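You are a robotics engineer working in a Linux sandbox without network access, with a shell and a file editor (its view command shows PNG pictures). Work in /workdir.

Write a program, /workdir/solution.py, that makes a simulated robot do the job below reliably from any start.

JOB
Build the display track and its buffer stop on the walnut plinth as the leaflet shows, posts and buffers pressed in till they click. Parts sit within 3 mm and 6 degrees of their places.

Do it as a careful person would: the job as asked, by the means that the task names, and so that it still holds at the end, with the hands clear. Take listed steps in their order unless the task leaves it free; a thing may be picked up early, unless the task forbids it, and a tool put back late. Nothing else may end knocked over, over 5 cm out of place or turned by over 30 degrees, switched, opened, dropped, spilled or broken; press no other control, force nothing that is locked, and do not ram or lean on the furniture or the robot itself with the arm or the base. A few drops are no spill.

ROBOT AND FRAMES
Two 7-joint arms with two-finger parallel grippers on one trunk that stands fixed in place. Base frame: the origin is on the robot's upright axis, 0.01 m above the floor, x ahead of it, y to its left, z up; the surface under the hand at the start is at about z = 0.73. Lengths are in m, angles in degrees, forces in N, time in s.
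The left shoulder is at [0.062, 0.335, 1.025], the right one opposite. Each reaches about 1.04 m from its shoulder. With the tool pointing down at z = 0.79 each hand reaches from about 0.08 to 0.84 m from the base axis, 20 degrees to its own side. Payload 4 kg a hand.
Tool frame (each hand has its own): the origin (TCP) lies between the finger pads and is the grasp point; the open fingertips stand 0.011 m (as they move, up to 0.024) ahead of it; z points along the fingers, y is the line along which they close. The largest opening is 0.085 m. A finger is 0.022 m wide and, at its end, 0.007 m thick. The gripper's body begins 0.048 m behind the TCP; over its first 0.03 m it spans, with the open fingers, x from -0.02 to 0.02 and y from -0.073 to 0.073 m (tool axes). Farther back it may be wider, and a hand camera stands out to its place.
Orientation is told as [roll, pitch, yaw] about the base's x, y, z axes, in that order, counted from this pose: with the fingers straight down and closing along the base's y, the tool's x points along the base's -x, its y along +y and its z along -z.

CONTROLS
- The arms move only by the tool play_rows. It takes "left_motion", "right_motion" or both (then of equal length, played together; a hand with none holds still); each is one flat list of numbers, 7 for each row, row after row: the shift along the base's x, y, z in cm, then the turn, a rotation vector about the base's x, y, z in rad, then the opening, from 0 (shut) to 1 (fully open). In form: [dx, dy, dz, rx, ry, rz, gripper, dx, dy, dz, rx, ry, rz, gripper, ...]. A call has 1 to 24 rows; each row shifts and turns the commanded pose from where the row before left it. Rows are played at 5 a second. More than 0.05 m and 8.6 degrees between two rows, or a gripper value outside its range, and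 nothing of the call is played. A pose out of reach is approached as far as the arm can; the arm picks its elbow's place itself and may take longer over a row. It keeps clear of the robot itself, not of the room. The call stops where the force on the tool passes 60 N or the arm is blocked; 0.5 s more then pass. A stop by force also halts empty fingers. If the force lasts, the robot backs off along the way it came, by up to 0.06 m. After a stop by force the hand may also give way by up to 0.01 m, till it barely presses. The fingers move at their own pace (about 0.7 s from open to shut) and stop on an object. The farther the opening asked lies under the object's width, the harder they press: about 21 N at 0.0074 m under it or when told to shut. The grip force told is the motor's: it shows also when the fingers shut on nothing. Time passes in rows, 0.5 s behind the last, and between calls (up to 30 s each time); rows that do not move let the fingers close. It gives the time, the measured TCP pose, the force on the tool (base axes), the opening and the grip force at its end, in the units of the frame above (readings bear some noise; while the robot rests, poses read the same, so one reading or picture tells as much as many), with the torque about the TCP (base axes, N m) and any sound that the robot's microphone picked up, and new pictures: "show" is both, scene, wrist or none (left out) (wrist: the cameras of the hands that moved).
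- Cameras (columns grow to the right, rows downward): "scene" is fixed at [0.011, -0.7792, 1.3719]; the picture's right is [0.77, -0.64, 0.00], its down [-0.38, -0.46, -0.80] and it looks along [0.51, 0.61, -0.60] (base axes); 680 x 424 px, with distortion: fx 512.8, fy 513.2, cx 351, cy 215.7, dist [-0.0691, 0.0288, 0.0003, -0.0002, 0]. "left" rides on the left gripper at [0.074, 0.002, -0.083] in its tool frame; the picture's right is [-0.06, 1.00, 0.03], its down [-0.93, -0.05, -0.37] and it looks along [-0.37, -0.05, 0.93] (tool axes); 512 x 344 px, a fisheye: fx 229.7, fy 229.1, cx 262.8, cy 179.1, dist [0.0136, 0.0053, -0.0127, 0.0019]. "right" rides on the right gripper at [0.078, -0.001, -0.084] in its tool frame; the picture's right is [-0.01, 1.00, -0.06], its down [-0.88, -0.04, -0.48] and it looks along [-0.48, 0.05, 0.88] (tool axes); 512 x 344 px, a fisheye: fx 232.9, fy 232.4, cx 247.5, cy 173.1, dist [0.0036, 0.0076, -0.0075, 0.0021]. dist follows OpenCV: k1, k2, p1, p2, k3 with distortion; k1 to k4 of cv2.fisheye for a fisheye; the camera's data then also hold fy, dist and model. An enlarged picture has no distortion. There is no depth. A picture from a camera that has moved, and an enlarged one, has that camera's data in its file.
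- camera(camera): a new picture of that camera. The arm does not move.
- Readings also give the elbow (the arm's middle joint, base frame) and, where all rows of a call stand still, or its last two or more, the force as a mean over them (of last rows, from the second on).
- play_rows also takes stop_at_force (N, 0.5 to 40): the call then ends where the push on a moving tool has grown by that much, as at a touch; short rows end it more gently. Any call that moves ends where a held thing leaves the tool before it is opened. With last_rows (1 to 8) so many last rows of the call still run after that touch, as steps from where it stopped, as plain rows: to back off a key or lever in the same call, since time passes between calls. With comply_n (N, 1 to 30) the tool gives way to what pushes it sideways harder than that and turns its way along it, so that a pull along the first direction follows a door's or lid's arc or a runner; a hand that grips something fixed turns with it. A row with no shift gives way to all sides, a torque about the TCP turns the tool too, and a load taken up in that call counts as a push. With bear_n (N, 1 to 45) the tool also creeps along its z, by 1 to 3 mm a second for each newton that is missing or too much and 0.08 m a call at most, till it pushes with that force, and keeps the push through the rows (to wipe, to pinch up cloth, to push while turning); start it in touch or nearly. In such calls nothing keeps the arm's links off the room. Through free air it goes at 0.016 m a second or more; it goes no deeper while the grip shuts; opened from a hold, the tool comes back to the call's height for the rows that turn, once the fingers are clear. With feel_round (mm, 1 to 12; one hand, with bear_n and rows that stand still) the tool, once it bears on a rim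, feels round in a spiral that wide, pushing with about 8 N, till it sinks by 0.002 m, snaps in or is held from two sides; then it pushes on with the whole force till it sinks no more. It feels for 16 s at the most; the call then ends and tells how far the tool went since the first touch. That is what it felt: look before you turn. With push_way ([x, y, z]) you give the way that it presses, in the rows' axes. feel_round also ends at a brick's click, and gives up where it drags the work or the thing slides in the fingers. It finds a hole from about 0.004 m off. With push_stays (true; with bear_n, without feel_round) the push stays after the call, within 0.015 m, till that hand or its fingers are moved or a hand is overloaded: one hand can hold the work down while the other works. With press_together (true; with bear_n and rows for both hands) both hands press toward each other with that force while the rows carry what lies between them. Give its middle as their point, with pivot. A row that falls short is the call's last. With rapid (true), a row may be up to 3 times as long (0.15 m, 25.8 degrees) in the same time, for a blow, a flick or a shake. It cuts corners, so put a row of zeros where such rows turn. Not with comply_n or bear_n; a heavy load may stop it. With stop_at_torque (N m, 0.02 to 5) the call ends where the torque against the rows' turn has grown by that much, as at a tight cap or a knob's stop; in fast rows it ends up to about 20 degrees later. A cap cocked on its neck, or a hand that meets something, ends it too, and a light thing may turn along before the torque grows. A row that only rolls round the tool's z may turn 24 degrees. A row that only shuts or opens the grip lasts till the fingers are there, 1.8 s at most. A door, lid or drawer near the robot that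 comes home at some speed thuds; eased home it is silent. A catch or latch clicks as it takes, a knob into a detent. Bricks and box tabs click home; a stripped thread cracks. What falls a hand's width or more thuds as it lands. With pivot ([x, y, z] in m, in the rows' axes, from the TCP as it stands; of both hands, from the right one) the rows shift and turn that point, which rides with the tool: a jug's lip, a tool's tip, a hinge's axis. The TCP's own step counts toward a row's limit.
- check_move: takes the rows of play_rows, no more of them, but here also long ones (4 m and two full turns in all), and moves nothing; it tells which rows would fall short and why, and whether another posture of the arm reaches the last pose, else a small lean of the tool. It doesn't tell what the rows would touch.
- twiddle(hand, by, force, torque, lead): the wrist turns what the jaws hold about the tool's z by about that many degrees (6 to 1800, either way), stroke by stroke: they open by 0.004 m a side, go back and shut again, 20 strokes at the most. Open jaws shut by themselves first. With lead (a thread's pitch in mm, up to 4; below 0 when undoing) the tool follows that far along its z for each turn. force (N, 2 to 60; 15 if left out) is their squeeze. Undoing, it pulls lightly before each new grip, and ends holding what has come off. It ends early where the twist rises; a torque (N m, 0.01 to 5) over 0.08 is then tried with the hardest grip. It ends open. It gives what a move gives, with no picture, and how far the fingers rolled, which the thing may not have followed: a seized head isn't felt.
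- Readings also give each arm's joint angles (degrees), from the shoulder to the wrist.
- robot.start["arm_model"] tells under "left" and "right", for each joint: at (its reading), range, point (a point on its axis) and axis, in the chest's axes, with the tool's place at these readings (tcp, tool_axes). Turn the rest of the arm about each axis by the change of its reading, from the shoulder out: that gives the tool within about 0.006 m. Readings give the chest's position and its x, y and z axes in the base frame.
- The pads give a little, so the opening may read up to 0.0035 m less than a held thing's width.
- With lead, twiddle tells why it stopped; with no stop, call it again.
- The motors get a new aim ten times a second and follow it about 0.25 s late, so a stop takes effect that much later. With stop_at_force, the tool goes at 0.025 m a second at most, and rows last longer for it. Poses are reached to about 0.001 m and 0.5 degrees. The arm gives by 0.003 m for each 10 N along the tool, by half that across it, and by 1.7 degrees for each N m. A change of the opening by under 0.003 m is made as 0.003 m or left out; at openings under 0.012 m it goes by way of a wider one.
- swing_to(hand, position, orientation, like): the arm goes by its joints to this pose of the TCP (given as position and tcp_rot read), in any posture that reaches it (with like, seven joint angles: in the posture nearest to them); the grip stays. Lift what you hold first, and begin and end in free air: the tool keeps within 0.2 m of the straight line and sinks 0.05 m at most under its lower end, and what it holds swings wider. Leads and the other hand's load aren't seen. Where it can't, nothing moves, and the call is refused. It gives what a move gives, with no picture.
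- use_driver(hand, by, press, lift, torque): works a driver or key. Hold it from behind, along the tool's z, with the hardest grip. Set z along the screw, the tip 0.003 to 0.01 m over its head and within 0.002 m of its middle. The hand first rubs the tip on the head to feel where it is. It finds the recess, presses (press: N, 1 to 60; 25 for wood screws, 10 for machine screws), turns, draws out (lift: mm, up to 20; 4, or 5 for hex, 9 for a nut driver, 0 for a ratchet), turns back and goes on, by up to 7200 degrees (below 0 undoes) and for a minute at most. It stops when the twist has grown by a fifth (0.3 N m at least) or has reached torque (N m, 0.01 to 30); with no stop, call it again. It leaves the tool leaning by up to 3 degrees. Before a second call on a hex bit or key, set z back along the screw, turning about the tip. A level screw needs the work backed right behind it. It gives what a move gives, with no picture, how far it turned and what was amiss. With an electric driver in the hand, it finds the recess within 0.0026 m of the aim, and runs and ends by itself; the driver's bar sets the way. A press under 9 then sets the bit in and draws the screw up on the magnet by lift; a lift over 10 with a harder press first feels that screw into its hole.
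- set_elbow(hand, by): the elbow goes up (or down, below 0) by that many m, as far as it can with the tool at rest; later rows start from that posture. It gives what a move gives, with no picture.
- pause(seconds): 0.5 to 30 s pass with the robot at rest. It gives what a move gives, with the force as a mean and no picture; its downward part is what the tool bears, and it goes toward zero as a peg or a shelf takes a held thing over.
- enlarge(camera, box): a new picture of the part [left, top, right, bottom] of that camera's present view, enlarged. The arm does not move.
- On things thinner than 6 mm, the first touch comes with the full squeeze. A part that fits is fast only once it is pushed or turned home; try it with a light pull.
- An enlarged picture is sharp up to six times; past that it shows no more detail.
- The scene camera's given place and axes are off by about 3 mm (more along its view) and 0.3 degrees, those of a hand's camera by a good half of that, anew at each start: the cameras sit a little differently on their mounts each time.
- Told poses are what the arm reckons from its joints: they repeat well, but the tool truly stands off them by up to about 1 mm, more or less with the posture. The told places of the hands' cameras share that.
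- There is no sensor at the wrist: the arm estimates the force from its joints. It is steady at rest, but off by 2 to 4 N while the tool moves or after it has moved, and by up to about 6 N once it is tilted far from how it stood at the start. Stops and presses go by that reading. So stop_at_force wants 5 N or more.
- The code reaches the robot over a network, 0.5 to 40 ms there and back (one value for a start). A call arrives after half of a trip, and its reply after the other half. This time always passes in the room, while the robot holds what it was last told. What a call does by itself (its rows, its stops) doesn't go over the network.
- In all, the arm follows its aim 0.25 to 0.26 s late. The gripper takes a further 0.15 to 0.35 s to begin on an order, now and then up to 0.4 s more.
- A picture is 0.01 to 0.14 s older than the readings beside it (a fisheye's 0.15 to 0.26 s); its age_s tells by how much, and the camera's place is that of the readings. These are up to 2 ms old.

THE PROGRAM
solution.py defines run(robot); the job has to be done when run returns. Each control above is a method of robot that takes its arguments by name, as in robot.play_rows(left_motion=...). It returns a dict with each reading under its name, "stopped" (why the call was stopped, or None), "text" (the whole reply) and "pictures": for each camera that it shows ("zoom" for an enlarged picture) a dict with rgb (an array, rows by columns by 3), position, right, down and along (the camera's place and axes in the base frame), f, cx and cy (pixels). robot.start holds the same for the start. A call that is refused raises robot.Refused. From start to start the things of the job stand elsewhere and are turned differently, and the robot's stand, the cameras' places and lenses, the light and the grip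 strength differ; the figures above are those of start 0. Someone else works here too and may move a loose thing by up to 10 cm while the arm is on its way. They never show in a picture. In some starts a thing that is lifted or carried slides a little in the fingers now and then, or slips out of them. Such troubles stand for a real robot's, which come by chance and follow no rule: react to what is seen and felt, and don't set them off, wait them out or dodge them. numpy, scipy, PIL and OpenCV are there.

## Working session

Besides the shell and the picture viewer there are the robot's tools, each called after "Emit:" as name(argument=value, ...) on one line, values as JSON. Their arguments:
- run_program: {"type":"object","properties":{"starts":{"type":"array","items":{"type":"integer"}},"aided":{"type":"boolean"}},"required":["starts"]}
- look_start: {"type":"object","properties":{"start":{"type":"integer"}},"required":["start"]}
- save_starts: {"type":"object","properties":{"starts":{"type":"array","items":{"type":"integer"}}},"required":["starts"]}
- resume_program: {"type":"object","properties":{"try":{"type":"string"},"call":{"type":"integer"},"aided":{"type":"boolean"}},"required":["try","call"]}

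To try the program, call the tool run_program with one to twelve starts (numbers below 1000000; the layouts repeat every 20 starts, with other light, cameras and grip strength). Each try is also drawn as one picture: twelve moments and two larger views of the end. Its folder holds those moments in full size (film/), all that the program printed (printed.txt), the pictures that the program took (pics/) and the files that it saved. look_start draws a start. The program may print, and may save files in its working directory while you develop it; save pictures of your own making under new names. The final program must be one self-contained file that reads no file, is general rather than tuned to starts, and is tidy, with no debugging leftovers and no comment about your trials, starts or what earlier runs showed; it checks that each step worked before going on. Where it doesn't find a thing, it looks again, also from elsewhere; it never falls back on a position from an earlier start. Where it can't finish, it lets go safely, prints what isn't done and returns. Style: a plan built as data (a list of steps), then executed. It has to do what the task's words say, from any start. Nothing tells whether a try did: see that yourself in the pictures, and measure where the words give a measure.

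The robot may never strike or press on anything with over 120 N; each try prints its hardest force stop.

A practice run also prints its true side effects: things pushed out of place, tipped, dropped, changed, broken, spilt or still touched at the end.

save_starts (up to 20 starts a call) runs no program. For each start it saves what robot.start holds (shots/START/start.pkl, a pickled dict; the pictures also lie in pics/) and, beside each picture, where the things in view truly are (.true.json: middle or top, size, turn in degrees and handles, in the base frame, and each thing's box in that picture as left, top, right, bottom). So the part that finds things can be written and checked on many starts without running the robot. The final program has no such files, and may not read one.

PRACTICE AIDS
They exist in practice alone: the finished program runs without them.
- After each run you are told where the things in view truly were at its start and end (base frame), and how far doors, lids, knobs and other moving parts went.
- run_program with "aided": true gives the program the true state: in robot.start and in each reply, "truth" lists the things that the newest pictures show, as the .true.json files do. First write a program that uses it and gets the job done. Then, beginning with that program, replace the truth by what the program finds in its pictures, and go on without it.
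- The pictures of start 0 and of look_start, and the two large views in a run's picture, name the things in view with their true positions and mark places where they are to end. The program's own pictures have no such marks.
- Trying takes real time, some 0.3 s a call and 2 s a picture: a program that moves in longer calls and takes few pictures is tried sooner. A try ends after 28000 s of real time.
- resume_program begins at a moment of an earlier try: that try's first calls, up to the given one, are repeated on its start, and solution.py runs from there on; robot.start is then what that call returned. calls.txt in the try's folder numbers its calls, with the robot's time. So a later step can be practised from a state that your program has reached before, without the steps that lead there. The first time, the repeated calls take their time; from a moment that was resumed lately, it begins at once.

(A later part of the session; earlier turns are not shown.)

```bash
cd /workdir && wc -l src/*.py && cat src/00_head.py src/15_kit.py src/30_arm.py
```

```text
   110 src/00_head.py
   255 src/10_shapes.py
   130 src/15_kit.py
   277 src/20_vision.py
   229 src/30_arm.py
   154 src/40_bench.py
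   335 src/50_planner.py
   257 src/60_search.py
   216 src/65_scout.py
   530 src/70_builder.py
  2493 total
"""Builds the display track and its buffer stop on the walnut plinth.

The hand cameras find every part by fitting its edges to enlarged pictures.
PLAN lists the leaflet's steps; each one is fetched, fitted and then checked.
"""
import itertools
from collections import Counter
from contextlib import contextmanager, suppress
from copy import copy
from dataclasses import dataclass, field, replace
from functools import lru_cache, partial

import cv2
import numpy as np
from scipy.linalg import eigvalsh
from scipy.spatial import ConvexHull
from scipy.spatial.distance import cdist
from scipy.spatial.transform import Rotation
from scipy.stats import qmc

MM = 0.001
HANDS = ("left", "right")
X, Y, Z = np.eye(3)


class Setback(Exception):
    """One attempt at a step did not work; the step may be tried again."""


# --------------------------------------------------------------------------
# Poses: 4 x 4 matrices, lengths in metres, angles in degrees
# --------------------------------------------------------------------------

def frame(place=(0, 0, 0), axes=np.eye(3)):
    pose = np.eye(4)
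    pose[:3, :3], pose[:3, 3] = axes, place
    return pose


def turn(axis, degrees):
    return frame(axes=Rotation.from_rotvec(np.radians(degrees) * unit(axis)).as_matrix())


def unit(vector):
    return vector / (np.linalg.norm(vector, axis=-1, keepdims=True) + 1e-12)


def inverse(pose):
    return frame(-pose[:3, :3].T @ pose[:3, 3], pose[:3, :3].T)


def apply(pose, points):
    return points @ pose[:3, :3].T + pose[:3, 3]


def shifted(pose, shift):
    return frame(pose[:3, 3] + shift, pose[:3, :3])


def turned(pose, axis, degrees, about=None):
    """The pose turned about a base-frame axis through a point (its own origin by default)."""
    about = pose[:3, 3] if about is None else about
    return frame(about) @ turn(axis, degrees) @ frame(-about) @ pose


def stepped(pose, step):
    """The pose after a step: a shift and a rotation vector, both in base axes."""
    return frame(pose[:3, 3] + step[:3], Rotation.from_rotvec(step[3:6]).as_matrix() @ pose[:3, :3])


def step_between(start, end):
    spin = Rotation.from_matrix(end[:3, :3] @ start[:3, :3].T).as_rotvec()
    return np.r_[end[:3, 3] - start[:3, 3], spin]


def apart(a, b):
    """Distance and angle between two poses."""
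    step = step_between(a, b)
    return np.linalg.norm(step[:3]), np.degrees(np.linalg.norm(step[3:]))


def angle(a, b):
    return np.degrees(np.arccos(np.clip(unit(a) @ unit(b), -1, 1)))


def heading(vector):
    return np.degrees(np.arctan2(vector[1], vector[0]))


def spread(shift, degrees):
    """Uncertainty of a pose along and about the base axes, from mm and degrees."""
    return np.r_[np.ones(3) * shift * MM, np.ones(3) * np.radians(degrees)]


def sliding(shift, degrees):
    """Uncertainty of a pose that can only slide and turn on a plane across the third axis."""
    return spread(np.array([shift, shift, 0.6]), np.array([0.3, 0.3, degrees]))


def around(points, margin):
    return np.vstack([points + side * margin for side in (X, -X, Y, -Y)])


def thinned(rows, count):
    return np.asarray(rows)[np.linspace(0, len(rows) - 1, min(count, len(rows))).astype(int)]


FINGERS_DOWN = frame(axes=np.diag([-1.0, 1.0, -1.0]))


# --------------------------------------------------------------------------
# The kit: how each kind of part can lie and be held, and the leaflet's steps
# --------------------------------------------------------------------------

@dataclass(frozen=True, eq=False)
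class Pinch:
    """A way to hold a part, in its own frame and in mm: the jaws close along an axis, on one of the spots.

    The fingertips reach past the spot by one of the bites, and the pads' middle lies beside it by one of the offsets.
    """
    axis: np.ndarray
    width: float
    spots: list
    bites: tuple
    offsets: tuple = (0,)


@dataclass(frozen=True, eq=False)
class Kind:
    """A kind of thing, that many mm long. It can rest with any of its ups on top.

    It is the same after each of its spins about its own z, and looks much the same from above after its turns.
    """
    shape: object
    length: float
    ups: list
    spins: tuple
    turns: tuple
    pinches: list = ()

    @property
    def round(self):
        return self.spins is ANY

    def doubt(self, rise, tilt):
        """How uncertain a first sighting is, along the thing, across it and upward."""
        swing = min(12, 500 / self.length)
        return spread(np.array([3 + self.length / 40, 3.5, rise]), np.array([tilt, min(tilt, swing), swing]))


def along(xs, z):
    return [(x, 0, z) for x in xs]


POST_BY_ITS_BACK = Pinch(Y, 12, [(11.5, 0, 46)], (6, 2))
RAIL_BY_ITS_HEAD = Pinch(Y, 8, along((0, 22, 44), 0), (5, 1, -2, -5))
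NONE, HALF, QUARTER, ANY = (tuple(range(0, 360, step)) for step in (360, 180, 90, 30))
KINDS = {
    "plinth": Kind(plinth_shape, 340, [Z], NONE, HALF),
    "holder": Kind(holder_shape, 130, [Z], NONE, QUARTER),
    "post": Kind(post_shape, 75, [Y, -Y, X], NONE, ANY,
                 [Pinch(Y, 12, [(-2, 0, 44), (-4, 0, 14)], (12, 6)),
                  Pinch(X, 48, [(0, 0, 6)], (3,))]),
    "beam": Kind(beam_shape, 132, [Y, -Y, Z, -Z], NONE, HALF,
                 [Pinch(Y, 14, along((0, -14, 14, -28, 28), 0), (8, 4, 0)),
                  Pinch(Z, 22, along((0, -22, 22, -36, 36), 0), (4.5, 2, -1))]),
    "sleeper": Kind(sleeper_shape, 112, [Z, Y, -Y, -Z], HALF, NONE,
                    [Pinch(Y, 16, along((0, 14, 28, 44), 0), (5, 1, -2, -4)),
                     Pinch(Z, 16, along((0, 16, 46), 0), (5, 2))]),
    "rest": Kind(rest_shape, 120, [Z], HALF, NONE),
    "rail": Kind(rail_shape, 264, [Z, Y, -Y], HALF, NONE,
                 [RAIL_BY_ITS_HEAD, Pinch(Z, 18, along((0, 30, 44), 0), (2,))]),
    "lantern": Kind(lantern_shape, 37, [Z, X], ANY, ANY,
                    [Pinch(Y, 14, [(0, 0, 12), (0, 0, 17)], (9, 4.5, 0, -4)),
                     Pinch(Z, 37, [(0, 0, 9.5)], (4.5, 2), (0, -6, 6))]),
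    "buffer": Kind(buffer_shape, 26, [unit(X + 0.2 * Z), -Z], ANY, ANY,
                   [Pinch(Y, 20, [(0, 0, 14.5)], (6.5, 4.5, 2.5), (0, 5.5, 7)),
                    Pinch(Z, 26.5, [(0, 0, 4.25)], (6, 4, 2.5), (0, -6, 6)),
                    Pinch(Y, 15, [(0, 0, -1)], (6, 4))]),
}

# Where the kit's own stands keep parts, in mm.
SLOTS = {
    "post": ("holder", [frame((-28, y, 0)) for y in (-28, 28)]),
    "rail": ("rest", [frame((0, y, 3)) for y in (-19, 19)]),
}

# Colours against the table's, as logarithms: brightness, red to green, green to blue; then their scatter.
TINTS = {
    "table": ((0, 0, 0), (0.2, 0.04, 0.05)),
    "trim": ((0.1, 0.22, 0.25), (0.3, 0.09, 0.11)),
    "plinth": ((-0.3, 0.29, 0.19), (0.35, 0.08, 0.08)),
    "holder": ((0.05, 0.2, 0.32), (0.3, 0.08, 0.09)),
    "rest": ((0.05, 0.2, 0.3), (0.3, 0.08, 0.09)),
    "sleeper": ((0.15, 0.2, 0.17), (0.3, 0.07, 0.06)),
    "rail": ((-0.5, 0.08, 0.04), (0.28, 0.05, 0.06)),
    "post": ((0.1, 0.12, 0.2), (0.3, 0.06, 0.07)),
    "beam": ((-0.3, 0.7, 0.2), (0.3, 0.17, 0.16)),
    "buffer": ((-0.8, 0.07, 0.04), (0.35, 0.06, 0.07)),
    "lantern": ((-0.5, 0.5, 0.7), (0.45, 0.35, 0.3)),
}


@dataclass(frozen=True, eq=False)
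class Step:
    """A part and its seat on the plinth (mm; x points to the buffer stop), entered along way by depth.

    Some parts may be let go with that much leeway, and worked home from there. Some click home,
    some sit in another part, and some are free to slide along their seat. Some are pushed in
    against the other hand, which braces at that point of the seat's frame; the post that this
    strains is then pressed down again.
    """
    name: str
    kind: str
    seat: np.ndarray
    way: np.ndarray
    depth: float
    leeway: float = 0
    clicks: bool = False
    into: "Step" = None
    slides: bool = False
    brace: tuple = ()
    strains: "Step" = None


RAIL_HEIGHT = 19 - POCKET_DEPTH
POSTS = [Step(f"post {n}", "post", frame((134, y, 0)), -Z, 9, 5, clicks=True) for n, y in enumerate((52, -52), 1)]
BEAM = Step("beam", "beam", frame((124, 0, 59)) @ turn(Z, 90), -Z, 18, 5)
PLAN = [
    *(Step(f"sleeper {n}", "sleeper", frame((x, 0, 8 - POCKET_DEPTH)) @ turn(Z, 90), -Z, POCKET_DEPTH)
      for n, x in enumerate(POCKETS, 1)),
    *(Step(f"rail {n}", "rail", frame((-28, y, RAIL_HEIGHT)), -Z, 6, slides=True) for n, y in enumerate((36, -36), 1)),
    *POSTS,
    BEAM,
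    *(Step(f"buffer {n}", "buffer", frame((117, y, 59)) @ turn(Y, -90), X, 9, 5,
           clicks=True, into=BEAM, brace=(0, -y / 10, -14), strains=POSTS[n - 1]) for n, y in enumerate((30, -30), 1)),
    Step("lantern", "lantern", frame((124, 0, 70)), -Z, 9, into=BEAM),
]


# --------------------------------------------------------------------------
# Arms
# --------------------------------------------------------------------------

FULL_OPENING = 85 * MM
ELBOWS = (-45, -65, -25, -5)
JOINT_SLACK = np.array([5, 5, 5, 9, 5, 4, 7])


class Linkage:
    """An arm's kinematics, for postures with the elbow up and somewhat outward."""

    def __init__(self, model, chest):
        axes, points = unit(np.array(model["axis"])), np.array(model["point"]) + chest
        self.limits = np.array(model["range"])
        self._set_joints(axes, points)
        links = self.links(-np.array(model["at"]))
        self._set_joints(np.einsum("jab,jb->ja", links[:, :3, :3], axes),
                         np.array([apply(link, point) for link, point in zip(links, points)]))
        self.tool = links[6] @ frame(np.array(model["tcp"]) + chest, np.array(model["tool_axes"]).T)
        self.shoulder = self.points[1]
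        self.span = np.linalg.norm(self.points[5] - self.shoulder)

    def _set_joints(self, axes, points):
        self.axes, self.points = axes, points
        self.twists = np.zeros((7, 4, 4))
        self.twists[:, :3, :3] = np.cross(np.eye(3), axes[:, None])
        self.twists[:, :3, 3] = np.cross(points, axes)

    def links(self, joints):
        """How far each link has moved from the straight arm."""
        radians = np.radians(joints)[..., None, None]
        links = np.eye(4) + np.sin(radians) * self.twists + (1 - np.cos(radians)) * (self.twists @ self.twists)
        for j in range(1, 7):
            links[..., j, :, :] = links[..., j - 1, :, :] @ links[..., j, :, :]
        return links

    def wrist(self, pose):
        return apply(pose @ inverse(self.tool), self.points[5])

    def stretch(self, pose):
        return np.linalg.norm(self.wrist(pose) - self.shoulder) / self.span

    def postures(self, pose):
        """The joint angles, well inside their ranges, that give the pose: none or a few sets."""
        if self.stretch(pose) > 0.995:
            return np.zeros((0, 7))
        wrist, free = self.wrist(pose), [0, 1, 3]
        swing = heading(wrist - self.shoulder) * np.sign(self.axes[0, 2])
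        joints = np.array([[swing + 0.4 * elbow, 45, elbow, 80, 0, 0, 0] for elbow in ELBOWS], float)
        for _ in range(12):
            links = self.links(joints)
            points = np.einsum("kjab,jb->kja", links[..., :3, :3], self.points) + links[..., :3, 3]
            miss = wrist - points[:, 5]
            if np.abs(miss).max() < 0.5 * MM:
                break
            axes = np.einsum("kjab,jb->kja", links[..., :3, :3], self.axes)
            rates = np.cross(axes, points[:, 5:6] - points)[:, free]
            change = np.linalg.solve(rates @ rates.transpose(0, 2, 1) + 1e-5 * np.eye(3), rates @ miss[..., None])
            joints[:, free] += np.clip(np.degrees(change[..., 0]), -25, 25)
        basis = np.array([np.cross(self.axes[5], self.axes[4]), self.axes[5], self.axes[4]])
        rest = basis @ links[:, 3, :3, :3].transpose(0, 2, 1) @ pose[:3, :3] @ self.tool[:3, :3].T @ basis.T
        joints[:, 4:] = Rotation.from_matrix(rest).as_euler("ZYZ", degrees=True)
        joints[:, 6] *= np.sign(self.axes[4] @ self.axes[6])
        inside = (joints > self.limits[:, 0] + JOINT_SLACK) & (joints < self.limits[:, 1] - JOINT_SLACK)
        return joints[inside.all(axis=1) & (np.linalg.norm(miss, axis=1) < 2 * MM)]


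class Arm:
    """One arm with its gripper and camera."""

    def __init__(self, robot, hand):
        self.robot, self.hand = robot, hand
        self.side = 1 if hand == "left" else -1
        self.linkage = Linkage(robot.start["arm_model"][hand], np.array(robot.start["chest position"]))
        self.reading = robot.start
        self.aim = self.pose
        self.jaws = min(self.width, FULL_OPENING)
        self.mount = Mount()
        self.lens = robot.start["pictures"][hand]
        self.camera = inverse(self.pose) @ View(self.lens, self.mount, []).told
        self.wrist_shape = wrist_shape(self.camera[:3, 3])
        self.load = None
        self.dropped = None
        self.steady = True
        self.clicks = 0
        self.snags = []

    @property
    def pose(self):
        tilt = Rotation.from_euler("xyz", self.reading[self.hand + "_tcp_rot"], degrees=True)
        return frame(self.reading[self.hand + "_position"], tilt.as_matrix()) @ FINGERS_DOWN

    @property
    def width(self):
        return self.reading[self.hand + "_gripper_width"]

    @property
    def force(self):
        return np.array(self.reading[self.hand + "_contact_force"])

    @property
    def joints(self):
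        return np.array(self.reading[self.hand + "_joint angles"])

    def fingers(self, pose, opening):
        return Thing("fingers", finger_shape(max(0, round(opening / MM))), pose)

    def body(self, pose, opening):
        return [self.fingers(pose, opening), Thing("wrist", self.wrist_shape, pose)]

    def carried(self, pose):
        """The load, which is kept in the tool frame, as it stands with the tool at that pose."""
        return [self.load.at(pose @ self.load.pose)] if self.load else []

    def _rows(self, steps):
        return {self.hand + "_motion": [float(value) for step in steps
                                        for value in (*step[:3] * 100, *step[3:], self.jaws / FULL_OPENING)]}

    def call(self, control, **arguments):
        try:
            reply = getattr(self.robot, control)(**arguments)
        except self.robot.Refused as refusal:
            raise Setback(f"{control} was refused: {refusal}") from refusal
        self.clicks += any(sound in reply["text"].partition("heard:")[2] for sound in ("snap", "click"))
        return reply

    def play(self, steps, **options):
        """Plays the steps; tells whether they all ran."""
        for first in range(0, len(steps), 24):
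            batch = steps[first:first + 24]
            self.reading = self.call("play_rows", **self._rows(batch), **options)
            stopped = self.reading["stopped"]
            self.steady = not (np.any(batch[-2:]) or stopped)
            for step in batch:
                self.aim = self.pose if stopped else stepped(self.aim, step)
            if self.load and (self.width < 3 * MM or "left the tool" in (stopped or "")):
                self.dropped, self.load = self.carried(self.pose)[0], None
                raise Setback(f"the {self.dropped.kind} slipped out of the fingers")
            distance, degrees = apart(self.pose, self.aim)
            if stopped or max(distance / (15 * MM), degrees / 6) > 1 + np.linalg.norm(self.force) / 15:
                self.aim = self.pose
                return False
        return True

    def steps_through(self, poses, stride, twist=8.0):
        steps = []
        for start, end in zip([self.aim, *poses], poses):
            length, degrees = apart(start, end)
            count = int(max(length / stride, degrees / twist)) + 1
            steps += [step_between(start, end) / count] * count
        return steps

    def move(self, *poses, stride=35 * MM, rest=2, **options):
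        return self.play(self.steps_through(poses, stride) + [np.zeros(6)] * rest, **options)

    def nudge(self, goal, about=None, **options):
        """Makes up what the readings say is missing to a near goal, for a point that rides with the tool.

        A small lean is left alone: the wrist would stick and throw the tool off sideways.
        """
        about = goal[:3, 3] if about is None else about
        spin = step_between(self.pose, goal)[3:]
        if angle(self.pose[:3, 2], goal[:3, 2]) < 0.8:
            spin = (spin @ goal[:3, 2]) * goal[:3, 2]
        reached = stepped(self.pose, np.r_[0, 0, 0, spin])
        shift = about - apply(reached @ inverse(goal), about)
        return self.move(stepped(self.aim, np.r_[shift, spin]), **options)

    def can_follow(self, poses):
        poses = thinned(poses, 24)
        steps = [step_between(a, b) for a, b in zip([self.aim, *poses], poses)]
        return "fall short" not in self.call("check_move", **self._rows(steps))["text"]

    def set_jaws(self, opening):
        opening = float(np.clip(opening, 0, FULL_OPENING))
        if opening != self.jaws:
            self.jaws = opening
            self.play([np.zeros(6)] * (4 + int(abs(opening - self.width) / (25 * MM))))

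    def swing(self, pose):
        """Goes to the pose by the joints, into a posture with the elbow up and out."""
        like = {"like": joints.tolist() for joints in self.linkage.postures(pose)[:1]}
        tilt = Rotation.from_matrix((pose @ FINGERS_DOWN)[:3, :3]).as_euler("xyz", degrees=True)
        self.reading = self.call("swing_to", hand=self.hand, position=pose[:3, 3].tolist(), orientation=tilt.tolist(), **like)
        self.aim, self.steady = self.pose if self.reading["stopped"] else pose, False

    def pixels(self, points):
        return lens_project(self.lens, apply(inverse(self.pose @ self.camera @ self.mount.offset), points))

    def look(self, points=None):
        """A picture from this hand once it is at rest: the whole view, or enlarged round the points."""
        if not self.steady:
            self.play([np.zeros(6)] * 2)
        if points is None:
            picture = self.call("camera", camera=self.hand)["pictures"][self.hand]
        else:
            pixels, size = self.pixels(points), np.array(self.lens["rgb"].shape[1::-1])
            low, high = pixels.min(axis=0), pixels.max(axis=0)
            pad = np.maximum(8, (np.array([88, 40]) - (high - low)) / 2)
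            rim = np.array([0.13 * size[0], 0])
            box = np.r_[np.clip(low - pad, rim, size - rim - 40), np.clip(high + pad, rim + 40, size - rim)]
            picture = self.call("enlarge", camera=self.hand, box=[int(edge) for edge in box])["pictures"]["zoom"]
        return View(picture, self.mount, [self.fingers(self.pose, self.width)])


def bear(ways, force, point, travel=20 * MM):
    """From a light touch, the arms press along their ways up to a click, that force or that travel, and ease off again.

    An arm bends sideways under load, so they go by turns, in steps that keep the point on its line and the tool square.
    """
    before = {arm: copy(arm) for arm in ways}

    def gone(arm):
        return apply(arm.pose @ inverse(before[arm].pose), point) - point

    for _, (arm, way) in itertools.product(range(20), ways.items()):
        spin = 0.6 * step_between(arm.pose, before[arm].pose)[3:]
        shift = (1.4 * MM + gone(arm) @ way) * way - gone(arm) - np.cross(spin, point - arm.pose[:3, 3])
        moved = arm.move(stepped(arm.aim, np.r_[shift, spin] + 0.15 * step_between(arm.pose, arm.aim)), rest=0)
        note("bear", gone(arm) * 1000, np.degrees(step_between(before[arm].pose, arm.pose)[3:]))
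        if (not moved or arm.clicks > before[arm].clicks or (before[arm].force - arm.force) @ way > force
                or sum(gone(arm) @ way for arm, way in ways.items()) > travel):
            break
    eased = {arm: shifted(before[arm].aim, gone(arm) @ way * way) for arm, way in ways.items()}
    for steps_left, arm in itertools.product(range(2 * len(ways), 0, -1), ways):
        arm.move(stepped(arm.aim, step_between(arm.aim, eased[arm]) / steps_left), stride=4 * MM, rest=0)
```

```bash
cd /workdir && cat src/50_planner.py src/70_builder.py
```

```text
# --------------------------------------------------------------------------
# Planning: routes, grasps and handovers
# --------------------------------------------------------------------------

STAND_OFF = 45 * MM
PICK_SLACKS, PUT_SLACKS = (14, 9, 5), (7,)
EASY_LEAN = 47
LEANS_AND_ROLLS = [(EASY_LEAN, (0,)), (EASY_LEAN, (0, -6, 6, -13, 13)), (70, (0, -13, 13))]
DETOURS = [(0, 0), (0, 40), (50, 40), (0, 90), (90, 90), (170, 90), (60, 180), (200, 200)]


def glide(start, end, long_way=False, stride=15 * MM, twist=6):
    """Poses from start to end; the tool leans the short way and rolls either way."""
    axis, lean = np.cross(start[:3, 2], end[:3, 2]), angle(start[:3, 2], end[:3, 2])
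    roll = heading(turned(start, axis, lean)[:3, :3].T @ end[:3, 0])
    roll -= np.copysign(360, roll) * long_way
    shift = end[:3, 3] - start[:3, 3]
    count = int(max(np.linalg.norm(shift) / stride, np.hypot(lean, roll) / twist)) + 1
    return [shifted(turned(start, axis, lean * t) @ turn(Z, roll * t), shift * t)
            for t in np.arange(1, count + 1) / count]


def followable(arm, poses):
    """Whether the arm can pass through the poses without winding its wrist past the end of its range."""
    rolls = arm.joints[6:]
    for pose in poses:
        options = arm.linkage.postures(pose)[:, 6]
        rolls = options[np.any(np.abs(options[:, None] - rolls) < 90, axis=1)]
        if not len(rolls):
            return False
    return True


def routes(arm, room, goal):
    """Free ways to the goal as lists of poses: first those well within the joints' ranges, the direct ones first."""
    start, opening = arm.aim, arm.width
    margin = min(15 * MM, *(room.gap(arm, pose, opening, arm.load) - 2 * MM for pose in (start, goal)))
    for easy, (back, up), long_way in itertools.product((True, False), DETOURS, (False, True)):
        first, last = (shifted(pose, np.array([-back, 0, up]) * MM) for pose in (start, goal))
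        for via, pose in ((first, start), (last, goal)):
            via[0, 3] = max(via[0, 3], min(pose[0, 3], 0.3))
            via[2, 3] = max(pose[2, 3], min(start[2, 3], goal[2, 3]) + up * MM)
        legs = [(start, first, False), (first, last, long_way), (last, goal, False)]
        legs = [leg for leg in legs if leg[2] or not np.allclose(leg[0], leg[1])]
        if (followable(arm, [pose for leg in legs for pose in glide(*leg, 80 * MM, 25)]) == easy
                and all(room.gap(arm, pose, opening, arm.load) > margin for leg in legs for pose in glide(*leg))):
            yield [pose for leg in legs for pose in (leg[0], *glide(*leg, 34 * MM, 7.5))][1:] or [goal]


def backed(pose, distance=STAND_OFF):
    return pose @ frame(-distance * Z)


@dataclass(eq=False)
class Grasp:
    """The tool's pose in a part's frame, the width between the pads, and how awkward a hold it is."""
    tool: np.ndarray
    width: float
    cost: float


@lru_cache(maxsize=None)
def grasps(scale, *pinches):
    found = []
    for rank, pinch in enumerate(pinches):
        forward = -Z if pinch.axis is not Z else -X
        base = frame(axes=np.column_stack([np.cross(pinch.axis, forward), pinch.axis, forward]))
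        for spot, offset, pitch, flip, bite in itertools.product(pinch.spots, pinch.offsets, range(0, 360, 15), (0, 180), pinch.bites):
            tool = frame(np.array(spot) * scale * MM) @ base @ turn(Y, pitch) @ frame(offset * MM * X) @ turn(Z, flip)
            width = pinch.width * scale * MM
            cost = 40 * rank + 0.5 * (np.linalg.norm(np.subtract(spot, pinch.spots[0])) + offset) + 2.5 * (pinch.bites[0] - bite)
            found.append(Grasp(backed(tool, fingertip(width) - bite * scale * MM), width, cost))
    return found


@dataclass(eq=False)
class Hold:
    """An arm with a grasp on a part, which is taken as spun about its axis, and how far the jaws may open."""
    arm: Arm
    grasp: Grasp
    spin: np.ndarray
    opening: float
    cost: float

    def tool(self, pose):
        return pose @ self.spin @ self.grasp.tool

    def twins(self, spins):
        """The same hold, told for each of the spins that leave the part unchanged."""
        return [replace(self, grasp=replace(self.grasp, tool=turn(Z, spin) @ self.grasp.tool), spin=self.spin @ turn(Z, -spin))
                for spin in spins]


def strain(arm, poses):
    """How near the arm comes to poses that failed it and to the ends of its ranges; infinite beyond those."""
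    postures = [arm.linkage.postures(pose) for pose in poses]
    if not all(map(len, postures)) or np.ptp([joints[0, 6] for joints in postures]) > 90:
        return np.inf
    stretch = max(map(arm.linkage.stretch, poses))
    snags = sum(np.all(np.less(apart(poses[0], snag), (60 * MM, 12))) for snag in arm.snags)
    return (40 * snags + 300 * max(0, stretch - 0.95) + 0.3 * max(0, abs(postures[0][0, 6]) - 140)
            + 3 * (len(ELBOWS) - min(map(len, postures))) + 30 * max(0, -arm.side * poses[0][1, 3]))


def holds(arm, room, pose, choice, slacks, kind, most_lean, rolls=(0,)):
    """The ways in which the arm can reach a part at that pose; the best for each grasp of the choice.

    Jaws that come in rolled tip the part by that much as they shut.
    """
    best = {}
    spins, rolls = [turn(Z, spin) for spin in KINDS[kind].spins], [turn(X, roll) for roll in rolls]
    for roll, grasp, spin in itertools.product(rolls, choice, spins):
        if roll is not rolls[0]:
            tips = backed(grasp.tool, -fingertip(grasp.width))
            spin = spin @ tips @ roll @ inverse(tips)
        tool = pose @ spin @ grasp.tool
        if -tool[2, 2] < np.cos(np.radians(most_lean)) or abs(tool[2, 1]) > most_lean / 150:
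            continue
        cost = grasp.cost + 0.4 * angle(tool[:3, 2], -Z) + (20 if roll is rolls[0] else 100) * abs(tool[2, 1])
        if grasp in best and best[grasp].cost <= cost or arm.linkage.stretch(tool) > 0.99:
            continue
        for slack in slacks:
            opening = grasp.width + slack * MM
            if room.gap(arm, tool, opening) > 1.2 * MM:
                cost += 1.5 * (slacks[0] - slack) + strain(arm, [tool, backed(tool), shifted(tool, STAND_OFF * Z)])
                clear = min(room.gap(arm, backed(tool, d), opening) - d / 15 for d in (15 * MM, STAND_OFF)) > 0
                if clear and cost < (best[grasp].cost if grasp in best else np.inf):
                    best[grasp] = Hold(arm, grasp, spin, opening, cost)
                break
    return best


def camera_first(options):
    """Of some holds, those with the camera on the side of the part's peg, where it sees the hole; if there are any."""
    return {grasp: hold for grasp, hold in options.items() if grasp.tool[2, 0] < 0} or options


def plan_pinch(bench, arms, step, pinch):
    """A hold with that pinch on a step's part in its seat."""
    seat, choice = bench.seat(step), grasps(bench.scale, pinch)
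    return cheapest([(hold.cost + 50 * apart(arm.pose, seat)[0], hold) for arm in arms
                     for hold in holds(arm, bench.room(), seat, choice, (10,), step.kind, EASY_LEAN).values()],
                    f"no hand can reach the {step.kind}")[0]


def plan_poke(arms, room, point):
    """An arm and a tool pose that set the shut fingertips on a point from above."""
    options = []
    for arm, yaw, lean in itertools.product(arms, range(0, 360, 30), (0, -15, 15, -30, 30)):
        tip = np.array([11 * MM * np.sign(lean), 0, fingertip(0)])
        tool = frame(point) @ turn(Z, yaw) @ turn(Y, -lean) @ FINGERS_DOWN @ frame(-tip)
        if room.gap(arm, shifted(tool, 5 * MM * Z), 0) > 3 * MM:
            options.append((abs(lean) + strain(arm, [tool, backed(tool)]) + 0.02 * apart(arm.pose, tool)[1]
                            + 20 * apart(arm.pose, tool)[0], arm, tool))
    return cheapest(options, "no hand can reach there")


def plan_brace(arm, room, point, way):
    """A tool pose that sets the arm's shut fingertips against a point, to take a level push along that way."""
    options = []
    for yaw, lean, flip in itertools.product((0, -20, 20), (60, 52, 45), (180, 0)):
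        tool = frame(point) @ turn(Z, heading(way) + yaw) @ turn(Y, lean) @ FINGERS_DOWN @ turn(Z, flip)
        corner = np.sign(np.round(-way @ tool[:3, :3], 1)) * (11 * MM, 7 * MM, fingertip(0))
        tool = tool @ frame(-corner)
        if room.gap(arm, shifted(tool, 8 * MM * way), 0) > 3 * MM:
            options.append((2 * abs(yaw) - lean - flip / 18 + strain(arm, [tool, backed(tool)]), tool))
    return cheapest(options, "there is no room to hold against the push")[0]


def plan_scoop(bench, arms, part):
    """A hold and its tool pose, with jaws that go round the whole of a small part, however it lies."""
    choice = grasps(bench.scale, Pinch(Y, KINDS[part.kind].length, [(0, 0, 0)], (-3, -6), (0, -4, 4, -8, 8)))
    foot, room = frame(np.r_[part.middle[:2], part.corners[:, 2].min()]), bench.room(but=part)
    return cheapest([(hold.cost, hold, hold.tool(foot @ turn(Z, yaw))) for arm in arms for yaw in (0, 10, 20)
                     for hold in holds(arm, room, foot @ turn(Z, yaw), choice, PICK_SLACKS, part.kind, 20).values()],
                    f"the {part.kind} is wedged")


def plan_vantage(arms, room, target, offset):
    """An arm and a tool pose from which its camera sees the target, from about that offset."""
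    options = []
    for arm, pull, yaw in itertools.product(arms, (0, 0.06, 0.12, 0.2), range(0, 360, 30)):
        eye = target + offset + pull * unit((np.array([0.35, 0.3 * arm.side, 0]) - target - offset) * (1, 1, 0))
        tool = turn(Z, yaw) @ FINGERS_DOWN
        sight = tool[:3, :3] @ (Z - 0.15 * X)
        tool = turned(tool, np.cross(sight, target - eye), angle(sight, target - eye))
        tool = shifted(tool, eye - apply(tool, arm.camera[:3, 3]))
        cost = 300 * pull + strain(arm, [tool]) + 0.05 * apart(arm.pose, tool)[1] + 20 * apart(arm.pose, tool)[0]
        if cost < min([np.inf] + [option[0] for option in options]) and room.gap(arm, tool, FULL_OPENING) > 15 * MM:
            options.append((cost, arm, tool))
    return cheapest(options, "no hand can look there")


def within_reach(arm, room, wish, target):
    """A free pose that the arm reaches, from which the target looks much as from the wished one."""
    across = np.cross(Z, arm.linkage.shoulder - target)
    poses = [(lean + 0.4 * abs(roll), turned(wish @ turn(Z, roll), across, lean, target))
             for lean, roll in itertools.product(range(0, 50, 8), (0, -20, 20))]
    return cheapest([(cost + strain(arm, [pose]), pose) for cost, pose in poses
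                     if room.gap(arm, pose, FULL_OPENING) > 18 * MM], "the hand cannot get there")[0]


def cheapest(options, complaint):
    cost, *choice = min(options, key=lambda option: option[0], default=[np.inf])
    if cost == np.inf:
        raise Setback(complaint)
    return choice


def leave_room(giver, taker):
    """Whether two holds leave each other room on one part."""
    giving = Room(giver.arm.body(giver.grasp.tool, giver.grasp.width + 12 * MM))
    return all(giving.gap_to(apply(piece.pose, piece.shape.skin(10 * MM)), 9 * MM, 8 * MM) > 8 * MM
               for back in (0, 20 * MM, STAND_OFF)
               for piece in taker.arm.body(backed(taker.grasp.tool, back), taker.grasp.width + 16 * MM))


def meeting(room, part, giver, taker, place):
    """A pose at that place for a part that passes from one hold to the other, or None."""
    first, second = giver.grasp.tool[:3, 2], taker.grasp.tool[:3, 2]
    left, up = unit(second - first) * giver.arm.side, -unit(first + second)
    level = frame(axes=np.array([np.cross(left, up), left, up])) @ frame(-part.at(frame()).middle)
    options = []
    for yaw, pitch in itertools.product((0, -20, 20, -40, 40), (0, -25, 25, -55, 55, -85, 85)):
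        pose = frame(place) @ turn(Z, yaw) @ turn(Y, pitch) @ level
        tools = [(hold.arm, pose @ hold.grasp.tool) for hold in (giver, taker)]
        cost = 0.2 * (abs(yaw) + abs(pitch)) + sum(strain(arm, [tool, backed(tool)]) for arm, tool in tools)
        if cost < 35 and all(room.gap(arm, tool, 40 * MM, part.at(inverse(tool) @ pose)) > 12 * MM for arm, tool in tools):
            options.append((cost, pose))
    return min(options, key=lambda option: option[0])[1] if options else None


@dataclass
class Transfer:
    """A part is picked with one hold and put with another, or with the same.

    It is handed over at the meeting pose, if there is one. It goes to its seat,
    or first to a stopover on the table, where it can be taken anew.
    """
    part: Thing
    pick: Hold
    put: Hold
    meeting: np.ndarray = None
    stopover: np.ndarray = None

    def __lt__(self, other):
        return self.pick.cost + self.put.cost < other.pick.cost + other.put.cost


class TransferPlanner:
    """Finds how one of some like parts can get to a seat. Helpers, arms with their tool poses, will be busy there."""

    def __init__(self, bench, arms, parts, seat, helpers, most_lean, rolls):
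        self.bench, self.arms, self.parts, self.rolls = bench, arms, parts, rolls
        self.holds = partial(holds, kind=parts[0].kind, most_lean=most_lean)
        self.every = grasps(bench.scale, *KINDS[parts[0].kind].pinches)
        self.room = bench.room(but=parts[0] if len(parts) == 1 else None)
        crowded = Room(self.room.things + [piece for arm, tool in helpers.items() for piece in arm.body(tool, 0)])
        self.puts = {arm: self.holds(arm, crowded, seat, self.every, PUT_SLACKS) for arm in arms if arm not in helpers}
        if helpers:
            self.puts = {arm: camera_first(puts) for arm, puts in self.puts.items()}

    def picks(self, arm, choice):
        return [(part, pick) for part in self.parts for pick in
                self.holds(arm, self.bench.room(but=part), part.pose, choice, PICK_SLACKS, rolls=self.rolls).values()]

    def best(self):
        direct = [Transfer(part, pick, puts[pick.grasp]) for arm, puts in self.puts.items()
                  for part, pick in self.picks(arm, puts)]
        if direct:
            return min(direct)
        picks = [option for arm in self.arms for option in self.picks(arm, self.every)]
        return self.handed_over(picks) or self.by_stopover(picks)

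    def handed_over(self, picks):
        picks = [(part, twin) for part, pick in picks for twin in pick.twins(KINDS[part.kind].spins)]
        puts = [put for puts in self.puts.values() for put in puts.values()]
        if not picks or not puts or KINDS[self.parts[0].kind].round:
            return None
        first, second = np.array([pick.grasp.tool for _, pick in picks]), np.array([put.grasp.tool for put in puts])
        cosines = first[:, :3, 2] @ second[:, :3, 2].T
        fitting = np.argwhere((cosines < 0.57) & (cosines > -0.88) & (cdist(first[:, :3, 3], second[:, :3, 3]) > 40 * MM))
        pairs = sorted(Transfer(*picks[i], puts[j]) for i, j in fitting if picks[i][1].arm is not puts[j].arm)
        pairs = list(itertools.islice((pair for pair in thinned(pairs, 8000) if leave_room(pair.pick, pair.put)), 16))
< truncated lines 285-562 >
...0)

    def wiggle(self, radius, lean):
        """Leans that far along the way and spirals across it, so that the load finds its seat.

        A part that is half in already is only moved from side to side.
        """
        way, sideways, roundness = self.way, self.sideways, self.short > self.depth / 2
        base, centre = shifted(self.arm.aim, lean * way), self.arm.carried(self.arm.pose)[0].place
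        poses = []
        for share in np.linspace(0, 1, 23):
            offset = np.cos(17 * share) * sideways + roundness * np.sin(17 * share) * np.cross(way, sideways)
            twist = 0.4 * roundness * radius / MM * np.sin(10 * share)
            poses.append(shifted(turned(base, way, twist, centre), radius * np.sqrt(share) * offset))
        if radius:
            self.arm.move(*poses, base, rest=0)


class Builder(Handler):
    """Does the leaflet's steps."""

    def clicked(self):
        return any(arm.clicks for arm in self.arms)

    def is_fast(self, step):
        """Whether the step's part has just clicked home or holds others, so that it is not to be taken out again."""
        return step.clicks and self.clicked() or any(later.into is step and later.name in self.bench.built for later in PLAN)

    def watch(self, arm, step):
        """Measures the work round the step's seat; gives the picture, which shows the arm's load too."""
        bench, other = self.bench, self.other(arm)
        seated = bench.seated(step)
        corners = np.vstack([thing.corners for thing in (seated, *arm.carried(arm.pose))])
        view = arm.look(np.vstack([around(corners, 12 * MM), around(seated.place, (42 if step.into else 65) * MM)]))
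        screens = bench.loose + other.body(other.pose, other.width) + (arm.carried(arm.pose) or [seated, bench.part(step.name)])
        work = refit(bench.work(but=step.name), [view], [sliding(2, 0.7), sliding(6, 2)], screens)
        if work:
            bench.plinth.pose = work.pose
        host = step.into and refit(bench.part(step.into.name), [view], [spread(0.7, 0.7), sliding(3, 2)],
                                   screens + bench.parts(but=step.into.name))
        if host:
            bench.mount(step.into.name, host)
        elif not work:
            raise Setback("the plinth is no longer where it was")
        return view

    def take_aim(self, arm, step, from_aside=False):
        """Measures the seat and the load; with the other hand's camera too, where one view is not enough."""
        views = [self.watch(arm, step)]
        if from_aside:
            with suppress(Setback):
                views.append(self.look_from_aside(arm))
        self.see_load(arm, views)

    def lower(self, insertion):
        """Lowers the load into its seat, firmly if it has to click; tells whether it went in."""
        arm, step = insertion.arm, insertion.step
        insertion.line_up()
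        for radius in WIGGLES:
            insertion.wiggle(radius, 2 * MM)
            insertion.go_to(-4 * MM, 2 * MM, stop_at_force=7)
            if step.clicks and not self.clicked():
                bear({arm: -Z}, FIRM, arm.pose[:3, 3])
                if not self.clicked():
                    self.take_aim(arm, step, from_aside=True)
            if self.clicked() or insertion.short < (1.5 + step.leeway) * MM:
                return True
        return False

    def helpers(self, step):
        """The arm that has to hold against the step's push, if any does, with its tool pose."""
        if not step.brace:
            return {}
        bench, way = self.bench, self.bench.way(step)
        arm = max(self.arms, key=lambda arm: arm.side * way[1])
        return {arm: plan_brace(arm, bench.room(), bench.back(step), way)}

    @contextmanager
    def braced(self, arm, point, way):
        """Keeps the arm's shut fingertips at a point, to take a push along that way."""
        arm.set_jaws(0)
        tool = plan_brace(arm, self.room_for(arm), point, way)
        self.travel(arm, shifted(backed(tool, 20 * MM), 8 * MM * way))
        arm.move(shifted(tool, 8 * MM * way), stride=10 * MM)
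        arm.nudge(shifted(tool, 0.5 * MM * way), stride=2 * MM, stop_at_force=8, rest=0)
        try:
            yield
        finally:
            aside = shifted(arm.aim, 15 * MM * way)
            arm.move(aside, backed(aside), stride=8 * MM, rest=0)

    def push_in(self, insertion):
        """Feels for the hole with a buffer's peg and drives it in against the other hand; tells whether it went in."""
        arm, step, level = insertion.arm, insertion.step, insertion.tool(0)[2, 3]
        with self.braced(self.other(arm), self.bench.back(step), insertion.way):
            for (aside, up), enough in zip(FEELS, np.linspace(CHAMFER / 2, 0, len(FEELS))):
                insertion.line_up(aside * insertion.sideways + (level + up - insertion.tool(0)[2, 3]) * Z)
                insertion.go_to(insertion.depth - 3.5 * MM, MM)
                self.take_aim(arm, step)
                note("peg in", insertion.sunk * 1000)
                if insertion.sunk > enough and self.drive(insertion):
                    return True
        return False

    def drive(self, insertion):
        """Pushes ever harder, until the load clicks home or is deep enough to be let go; tells whether it is in its hole."""
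        arm, step, grip = insertion.arm, insertion.step, insertion.arm.load.place
        for force, least, enough in DRIVES:
            bear({self.other(arm): -insertion.way, arm: insertion.way}, force, self.bench.seated(step).place, insertion.short + MM)
            if self.clicked():
                break
            self.take_aim(arm, step)
            note("peg in", insertion.sunk * 1000, "slid", np.linalg.norm(arm.load.place - grip) * 1000)
            if insertion.sunk < least * MM:
                return False
            if insertion.sunk > enough * MM or np.linalg.norm(arm.load.place - grip) > 3 * MM:
                break
        return True

    def insert(self, step, hold):
        """Brings the load into its seat and lets go. One that slips on its way in may well be in."""
        arm, insertion = hold.arm, Insertion(self.bench, step, hold)
        enter = self.push_in if step.brace else self.lower
        self.travel(arm, shifted(insertion.tool(insertion.depth + 7 * MM), 18 * MM * Z))
        self.take_aim(arm, step)
        arm.clicks = self.other(arm).clicks = 0
        for retry in range(3):
            arm.move(insertion.tool(insertion.depth + 7 * MM), stride=10 * MM)
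            self.take_aim(arm, step, from_aside=retry > 0 or step.clicks)
            try:
                entered = enter(insertion)
            except Setback as setback:
                note("caught", setback)
                entered = self.clicked() or not arm.load or insertion.sunk > CHAMFER
            if entered:
                self.bench.mount(step.name, self.bench.seated(step))
                return self.let_go(arm, hold.opening)
            insertion.go_to(insertion.depth + 3 * MM, 5 * MM)
        raise Setback(f"the {step.kind} does not go into its seat")

    def press(self, post, force=FIRM):
        """Presses a post home with the shut fingertips."""
        bench = self.bench
        pose, top = bench.part(post.name).pose, POST_TOP
        if BEAM.name in bench.built:
            pose, top = bench.seat(replace(post, into=BEAM)), BEAM_OVER_POST
        arm = self.poke(apply(pose, top * bench.scale))
        bear({arm: -Z}, force, arm.pose[:3, 3])
        arm.move(shifted(arm.aim, 30 * MM * Z))

    def squeeze(self, buffer):
        """Presses a buffer home between both hands' fingertips, on its head and on the back of the beam.

        Half in, it droops and would jam, so its head is first raised under a light push.
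        """
        bench, way, (helper,) = self.bench, self.bench.way(buffer), self.helpers(buffer)
        arm, head = self.other(helper), apply(bench.part(buffer.name).pose, BUFFER_TOP * bench.scale)
        self.park(arm)
        with self.braced(helper, bench.back(buffer), way), self.braced(arm, head - DROOP / 2 * Z, -way):
            helper.move(shifted(helper.aim, -4 * MM * way), rest=0)
            arm.move(shifted(arm.aim, 4 * MM * way), shifted(arm.aim, 5 * MM * way + DROOP * Z), stride=2 * MM)
            bear({helper: -way, arm: way}, FIRM + 5, head)

    def rock(self, post, swing):
        """Rocks a post that far within its play, so that the beam's notches drop over it; leaves it upright."""
        bench, hold = self.bench, plan_pinch(self.bench, self.arms, post, POST_BY_ITS_BACK)
        arm = self.approach(hold, hold.tool(bench.seat(post)))
        self.watch(arm, post)
        tool = shifted(hold.tool(bench.seat(post)), -MM * Z)
        arm.move(backed(tool, 25 * MM), rest=1)
        if arm.nudge(tool, stop_at_force=8, rest=0):
            sway = (5 * MM + swing) * arm.aim[:3, 1]
            if swing:
                arm.move(*(shifted(arm.aim, side * sway) for side in (1, 1, -1, -1, 1, 1, -1, -1, 0)), stride=3 * MM)
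            arm.set_jaws(0)
        self.let_go(arm, hold.opening)

    def slide(self, rail, shift):
        hold = plan_pinch(self.bench, self.arms, rail, RAIL_BY_ITS_HEAD)
        tool = hold.tool(self.bench.seat(rail))
        arm = self.approach(hold, tool)
        self.close_on(arm, tool, hold.grasp.width)
        goal = shifted(arm.pose, shift)
        for _ in range(2):
            arm.nudge(goal)
        self.let_go(arm, hold.opening)

    def check(self, step):
        """Looks at the step's part, from more sides if in doubt.

        Gives how far it stands short of its seat, and how far its worst corner is out. A part
        that is not in its seat counts as loose again.
        """
        bench, views, clicked = self.bench, [], step.clicks and self.clicked()
        arm = min(self.arms, key=lambda arm: apart(arm.pose, bench.seat(step))[0] + 0.2 * arm.pose[2, 2])
        near = apart(arm.pose, bench.seat(step))[0] < 0.16 and arm.pose[2, 2] < -0.75 and not step.slides
        for line in [None] * bool(near) + list(SIGHT_LINES[[0, 4]]):
            try:
                if line is not None:
                    arm = self.go_look(bench.seat(step)[:3, 3], 0.85 * line)
                views.append(self.watch(arm, step))
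            except Setback:
                continue
            others = [bench.plinth, *bench.loose, *bench.parts(but=step.name)]
            part, score = best_fit(fit(bench.seated(step, short * MM), views, spread(doubt, doubt), others)
                                   for short in (range(0, 9, 2) if step.leeway and not clicked else [0])
                                   for doubt in ((1, 3) if views[1:] or step.slides or step.leeway else (1,)))
            gaps = bench.seated(step).corners - part.corners
            gaps -= np.outer(np.minimum(gaps @ bench.way(step), 0), bench.way(step))
            free = bench.seat(step)[:3, 0] if step.slides else bench.way(step) * (step.leeway > 0)
            short = np.mean(gaps @ free)
            off = np.linalg.norm(gaps - short * free, axis=1).max()
            note("seen", step.name, ps(inverse(bench.seat(step)) @ part.pose), f"short {short * 1000:.1f} off {off * 1000:.1f}")
            if score > FAIR_FIT and off < TOLERANCE + step.leeway * MM:
                bench.mount(step.name, part.at(shifted(bench.seat(step), -short * (not clicked) * free)))
                if clicked:
                    return 0, np.abs(gaps @ bench.plinth.pose[:3, 1]).max()
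                return short, np.linalg.norm(gaps, axis=1).max()
        if self.is_fast(step):
            return 0, 0
        if not views:
            raise Setback("the plinth is no longer where it was")
        bench.unmount(step.name, part, score > FAIR_FIT)
        raise Setback(f"the {step.kind} is not in its seat")

    def click_home(self, step):
        """Presses the step's part until it clicks."""
        for _ in range(2):
            if not self.clicked():
                self.check(step)
                (self.squeeze if step.brace else self.press)(step)
        short = 0 if self.clicked() else self.check(step)[0]
        if short > (step.depth - 1) * MM * self.bench.scale:
            self.bench.unmount(step.name, self.bench.part(step.name))
        if short > 0.8 * MM:
            raise Setback(f"the {step.kind} has not clicked home")
        self.bench.mount(step.name, self.bench.seated(step))

    def true_up(self, step):
        """Works the posts until the step's part, a post or the beam, stands square in its seat."""
        short, out = self.check(step)
        for post, swing in zip(2 * POSTS if step is BEAM else [step], np.array([1.5, 1.8, 2.1, 2.4]) * MM):
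            if out > swing:
                self.rock(post, swing * (step is BEAM and short > MM))
                short, out = self.check(step)
        if out > TOLERANCE and not self.is_fast(step):
            self.bench.unmount(step.name, self.bench.part(step.name))
            raise Setback(f"the {step.kind} does not settle")

    def centre(self, rail):
        """Slides a rail along its seat until its ends are where they belong."""
        for limit in (1, 1.3, 1.6, 2):
            short = self.check(rail)[0]
            if abs(short) < limit * MM:
                return
            self.slide(rail, short * self.bench.seat(rail)[:3, 0])
        raise Setback("the rail is not centred")

    def attempt(self, step):
        if step.name not in self.bench.built:
            self.insert(step, self.fetch(step.kind, self.bench.seat(step), self.helpers(step)))
        if step.clicks:
            self.click_home(step)
        if step.strains:
            self.press(step.strains, force=32)
        if step.slides:
            self.centre(step)
        elif step.leeway:
            self.true_up(step.into or step)
        else:
            self.check(step)

    def complete(self, step):
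        """Works at a step until it is seen to be done."""
        for retry in range(TRIES):
            try:
                if retry:
                    self.free_hands()
                    self.find_work()
                return self.attempt(step)
            except Setback as setback:
                print(f"{step.name}: {setback}")
        raise Setback(f"{step.name} failed {TRIES} times")

    def retire(self):
        """Lets go of everything safely and takes both hands away from the work."""
        if self.bench:
            with suppress(Setback):
                self.free_hands()
            for arm in self.arms:
                with suppress(Setback):
                    self.park(arm)


def run(robot):
    builder, to_do = Builder(robot), list(PLAN)
    try:
        builder.survey()
        while to_do:
            builder.complete(to_do[0])
            del to_do[0]
    except Setback as setback:
        print(f"Stopped: {setback}. Not done: {', '.join(step.name for step in to_do)}.")
    builder.retire()
```

```bash
cd /workdir && ls runs/057_start129 | head -20; sed -n 470,515p runs/057_start129/calls.txt | cut -c1-220
```

```text
calls.txt
f001.jpg
f002.jpg
f003.jpg
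f004.jpg
f005.jpg
f006.jpg
f007.jpg
f008.jpg
f009.jpg
f010.jpg
f011.jpg
f012.jpg
f013.jpg
f014.jpg
f015.jpg
f016.jpg
f017.jpg
f018.jpg
f019.jpg
470 630.1 s play_rows
471 631.3 s play_rows
472 632.4 s play_rows
473 633.5 s play_rows
474 633.5 s enlarge
475 639.0 s play_rows
476 639.1 s check_move
477 643.4 s play_rows
478 643.4 s enlarge
479 644.4 s play_rows
480 646.1 s play_rows
481 648.2 s play_rows
482 649.9 s play_rows
483 650.8 s play_rows
484 650.8 s enlarge
485 651.0 s check_move
486 651.0 s check_move
487 651.1 s check_move
488 651.1 s check_move
489 651.2 s check_move
490 651.3 s check_move
491 651.4 s check_move
492 651.4 s check_move
493 651.5 s check_move
494 651.5 s check_move
495 651.5 s check_move
496 654.6 s play_rows
497 655.4 s play_rows
498 656.1 s play_rows
499 656.2 s check_move
500 656.2 s check_move
501 656.2 s check_move
502 656.3 s check_move
503 656.3 s check_move
504 662.5 s play_rows
505 666.8 s play_rows
506 668.7 s play_rows
507 670.4 s play_rows
508 670.5 s check_move
509 673.2 s play_rows
510 675.9 s play_rows
511 675.9 s enlarge
512 676.4 s check_move
513 678.5 s play_rows
514 678.5 s camera
515 678.8 s enlarge
```

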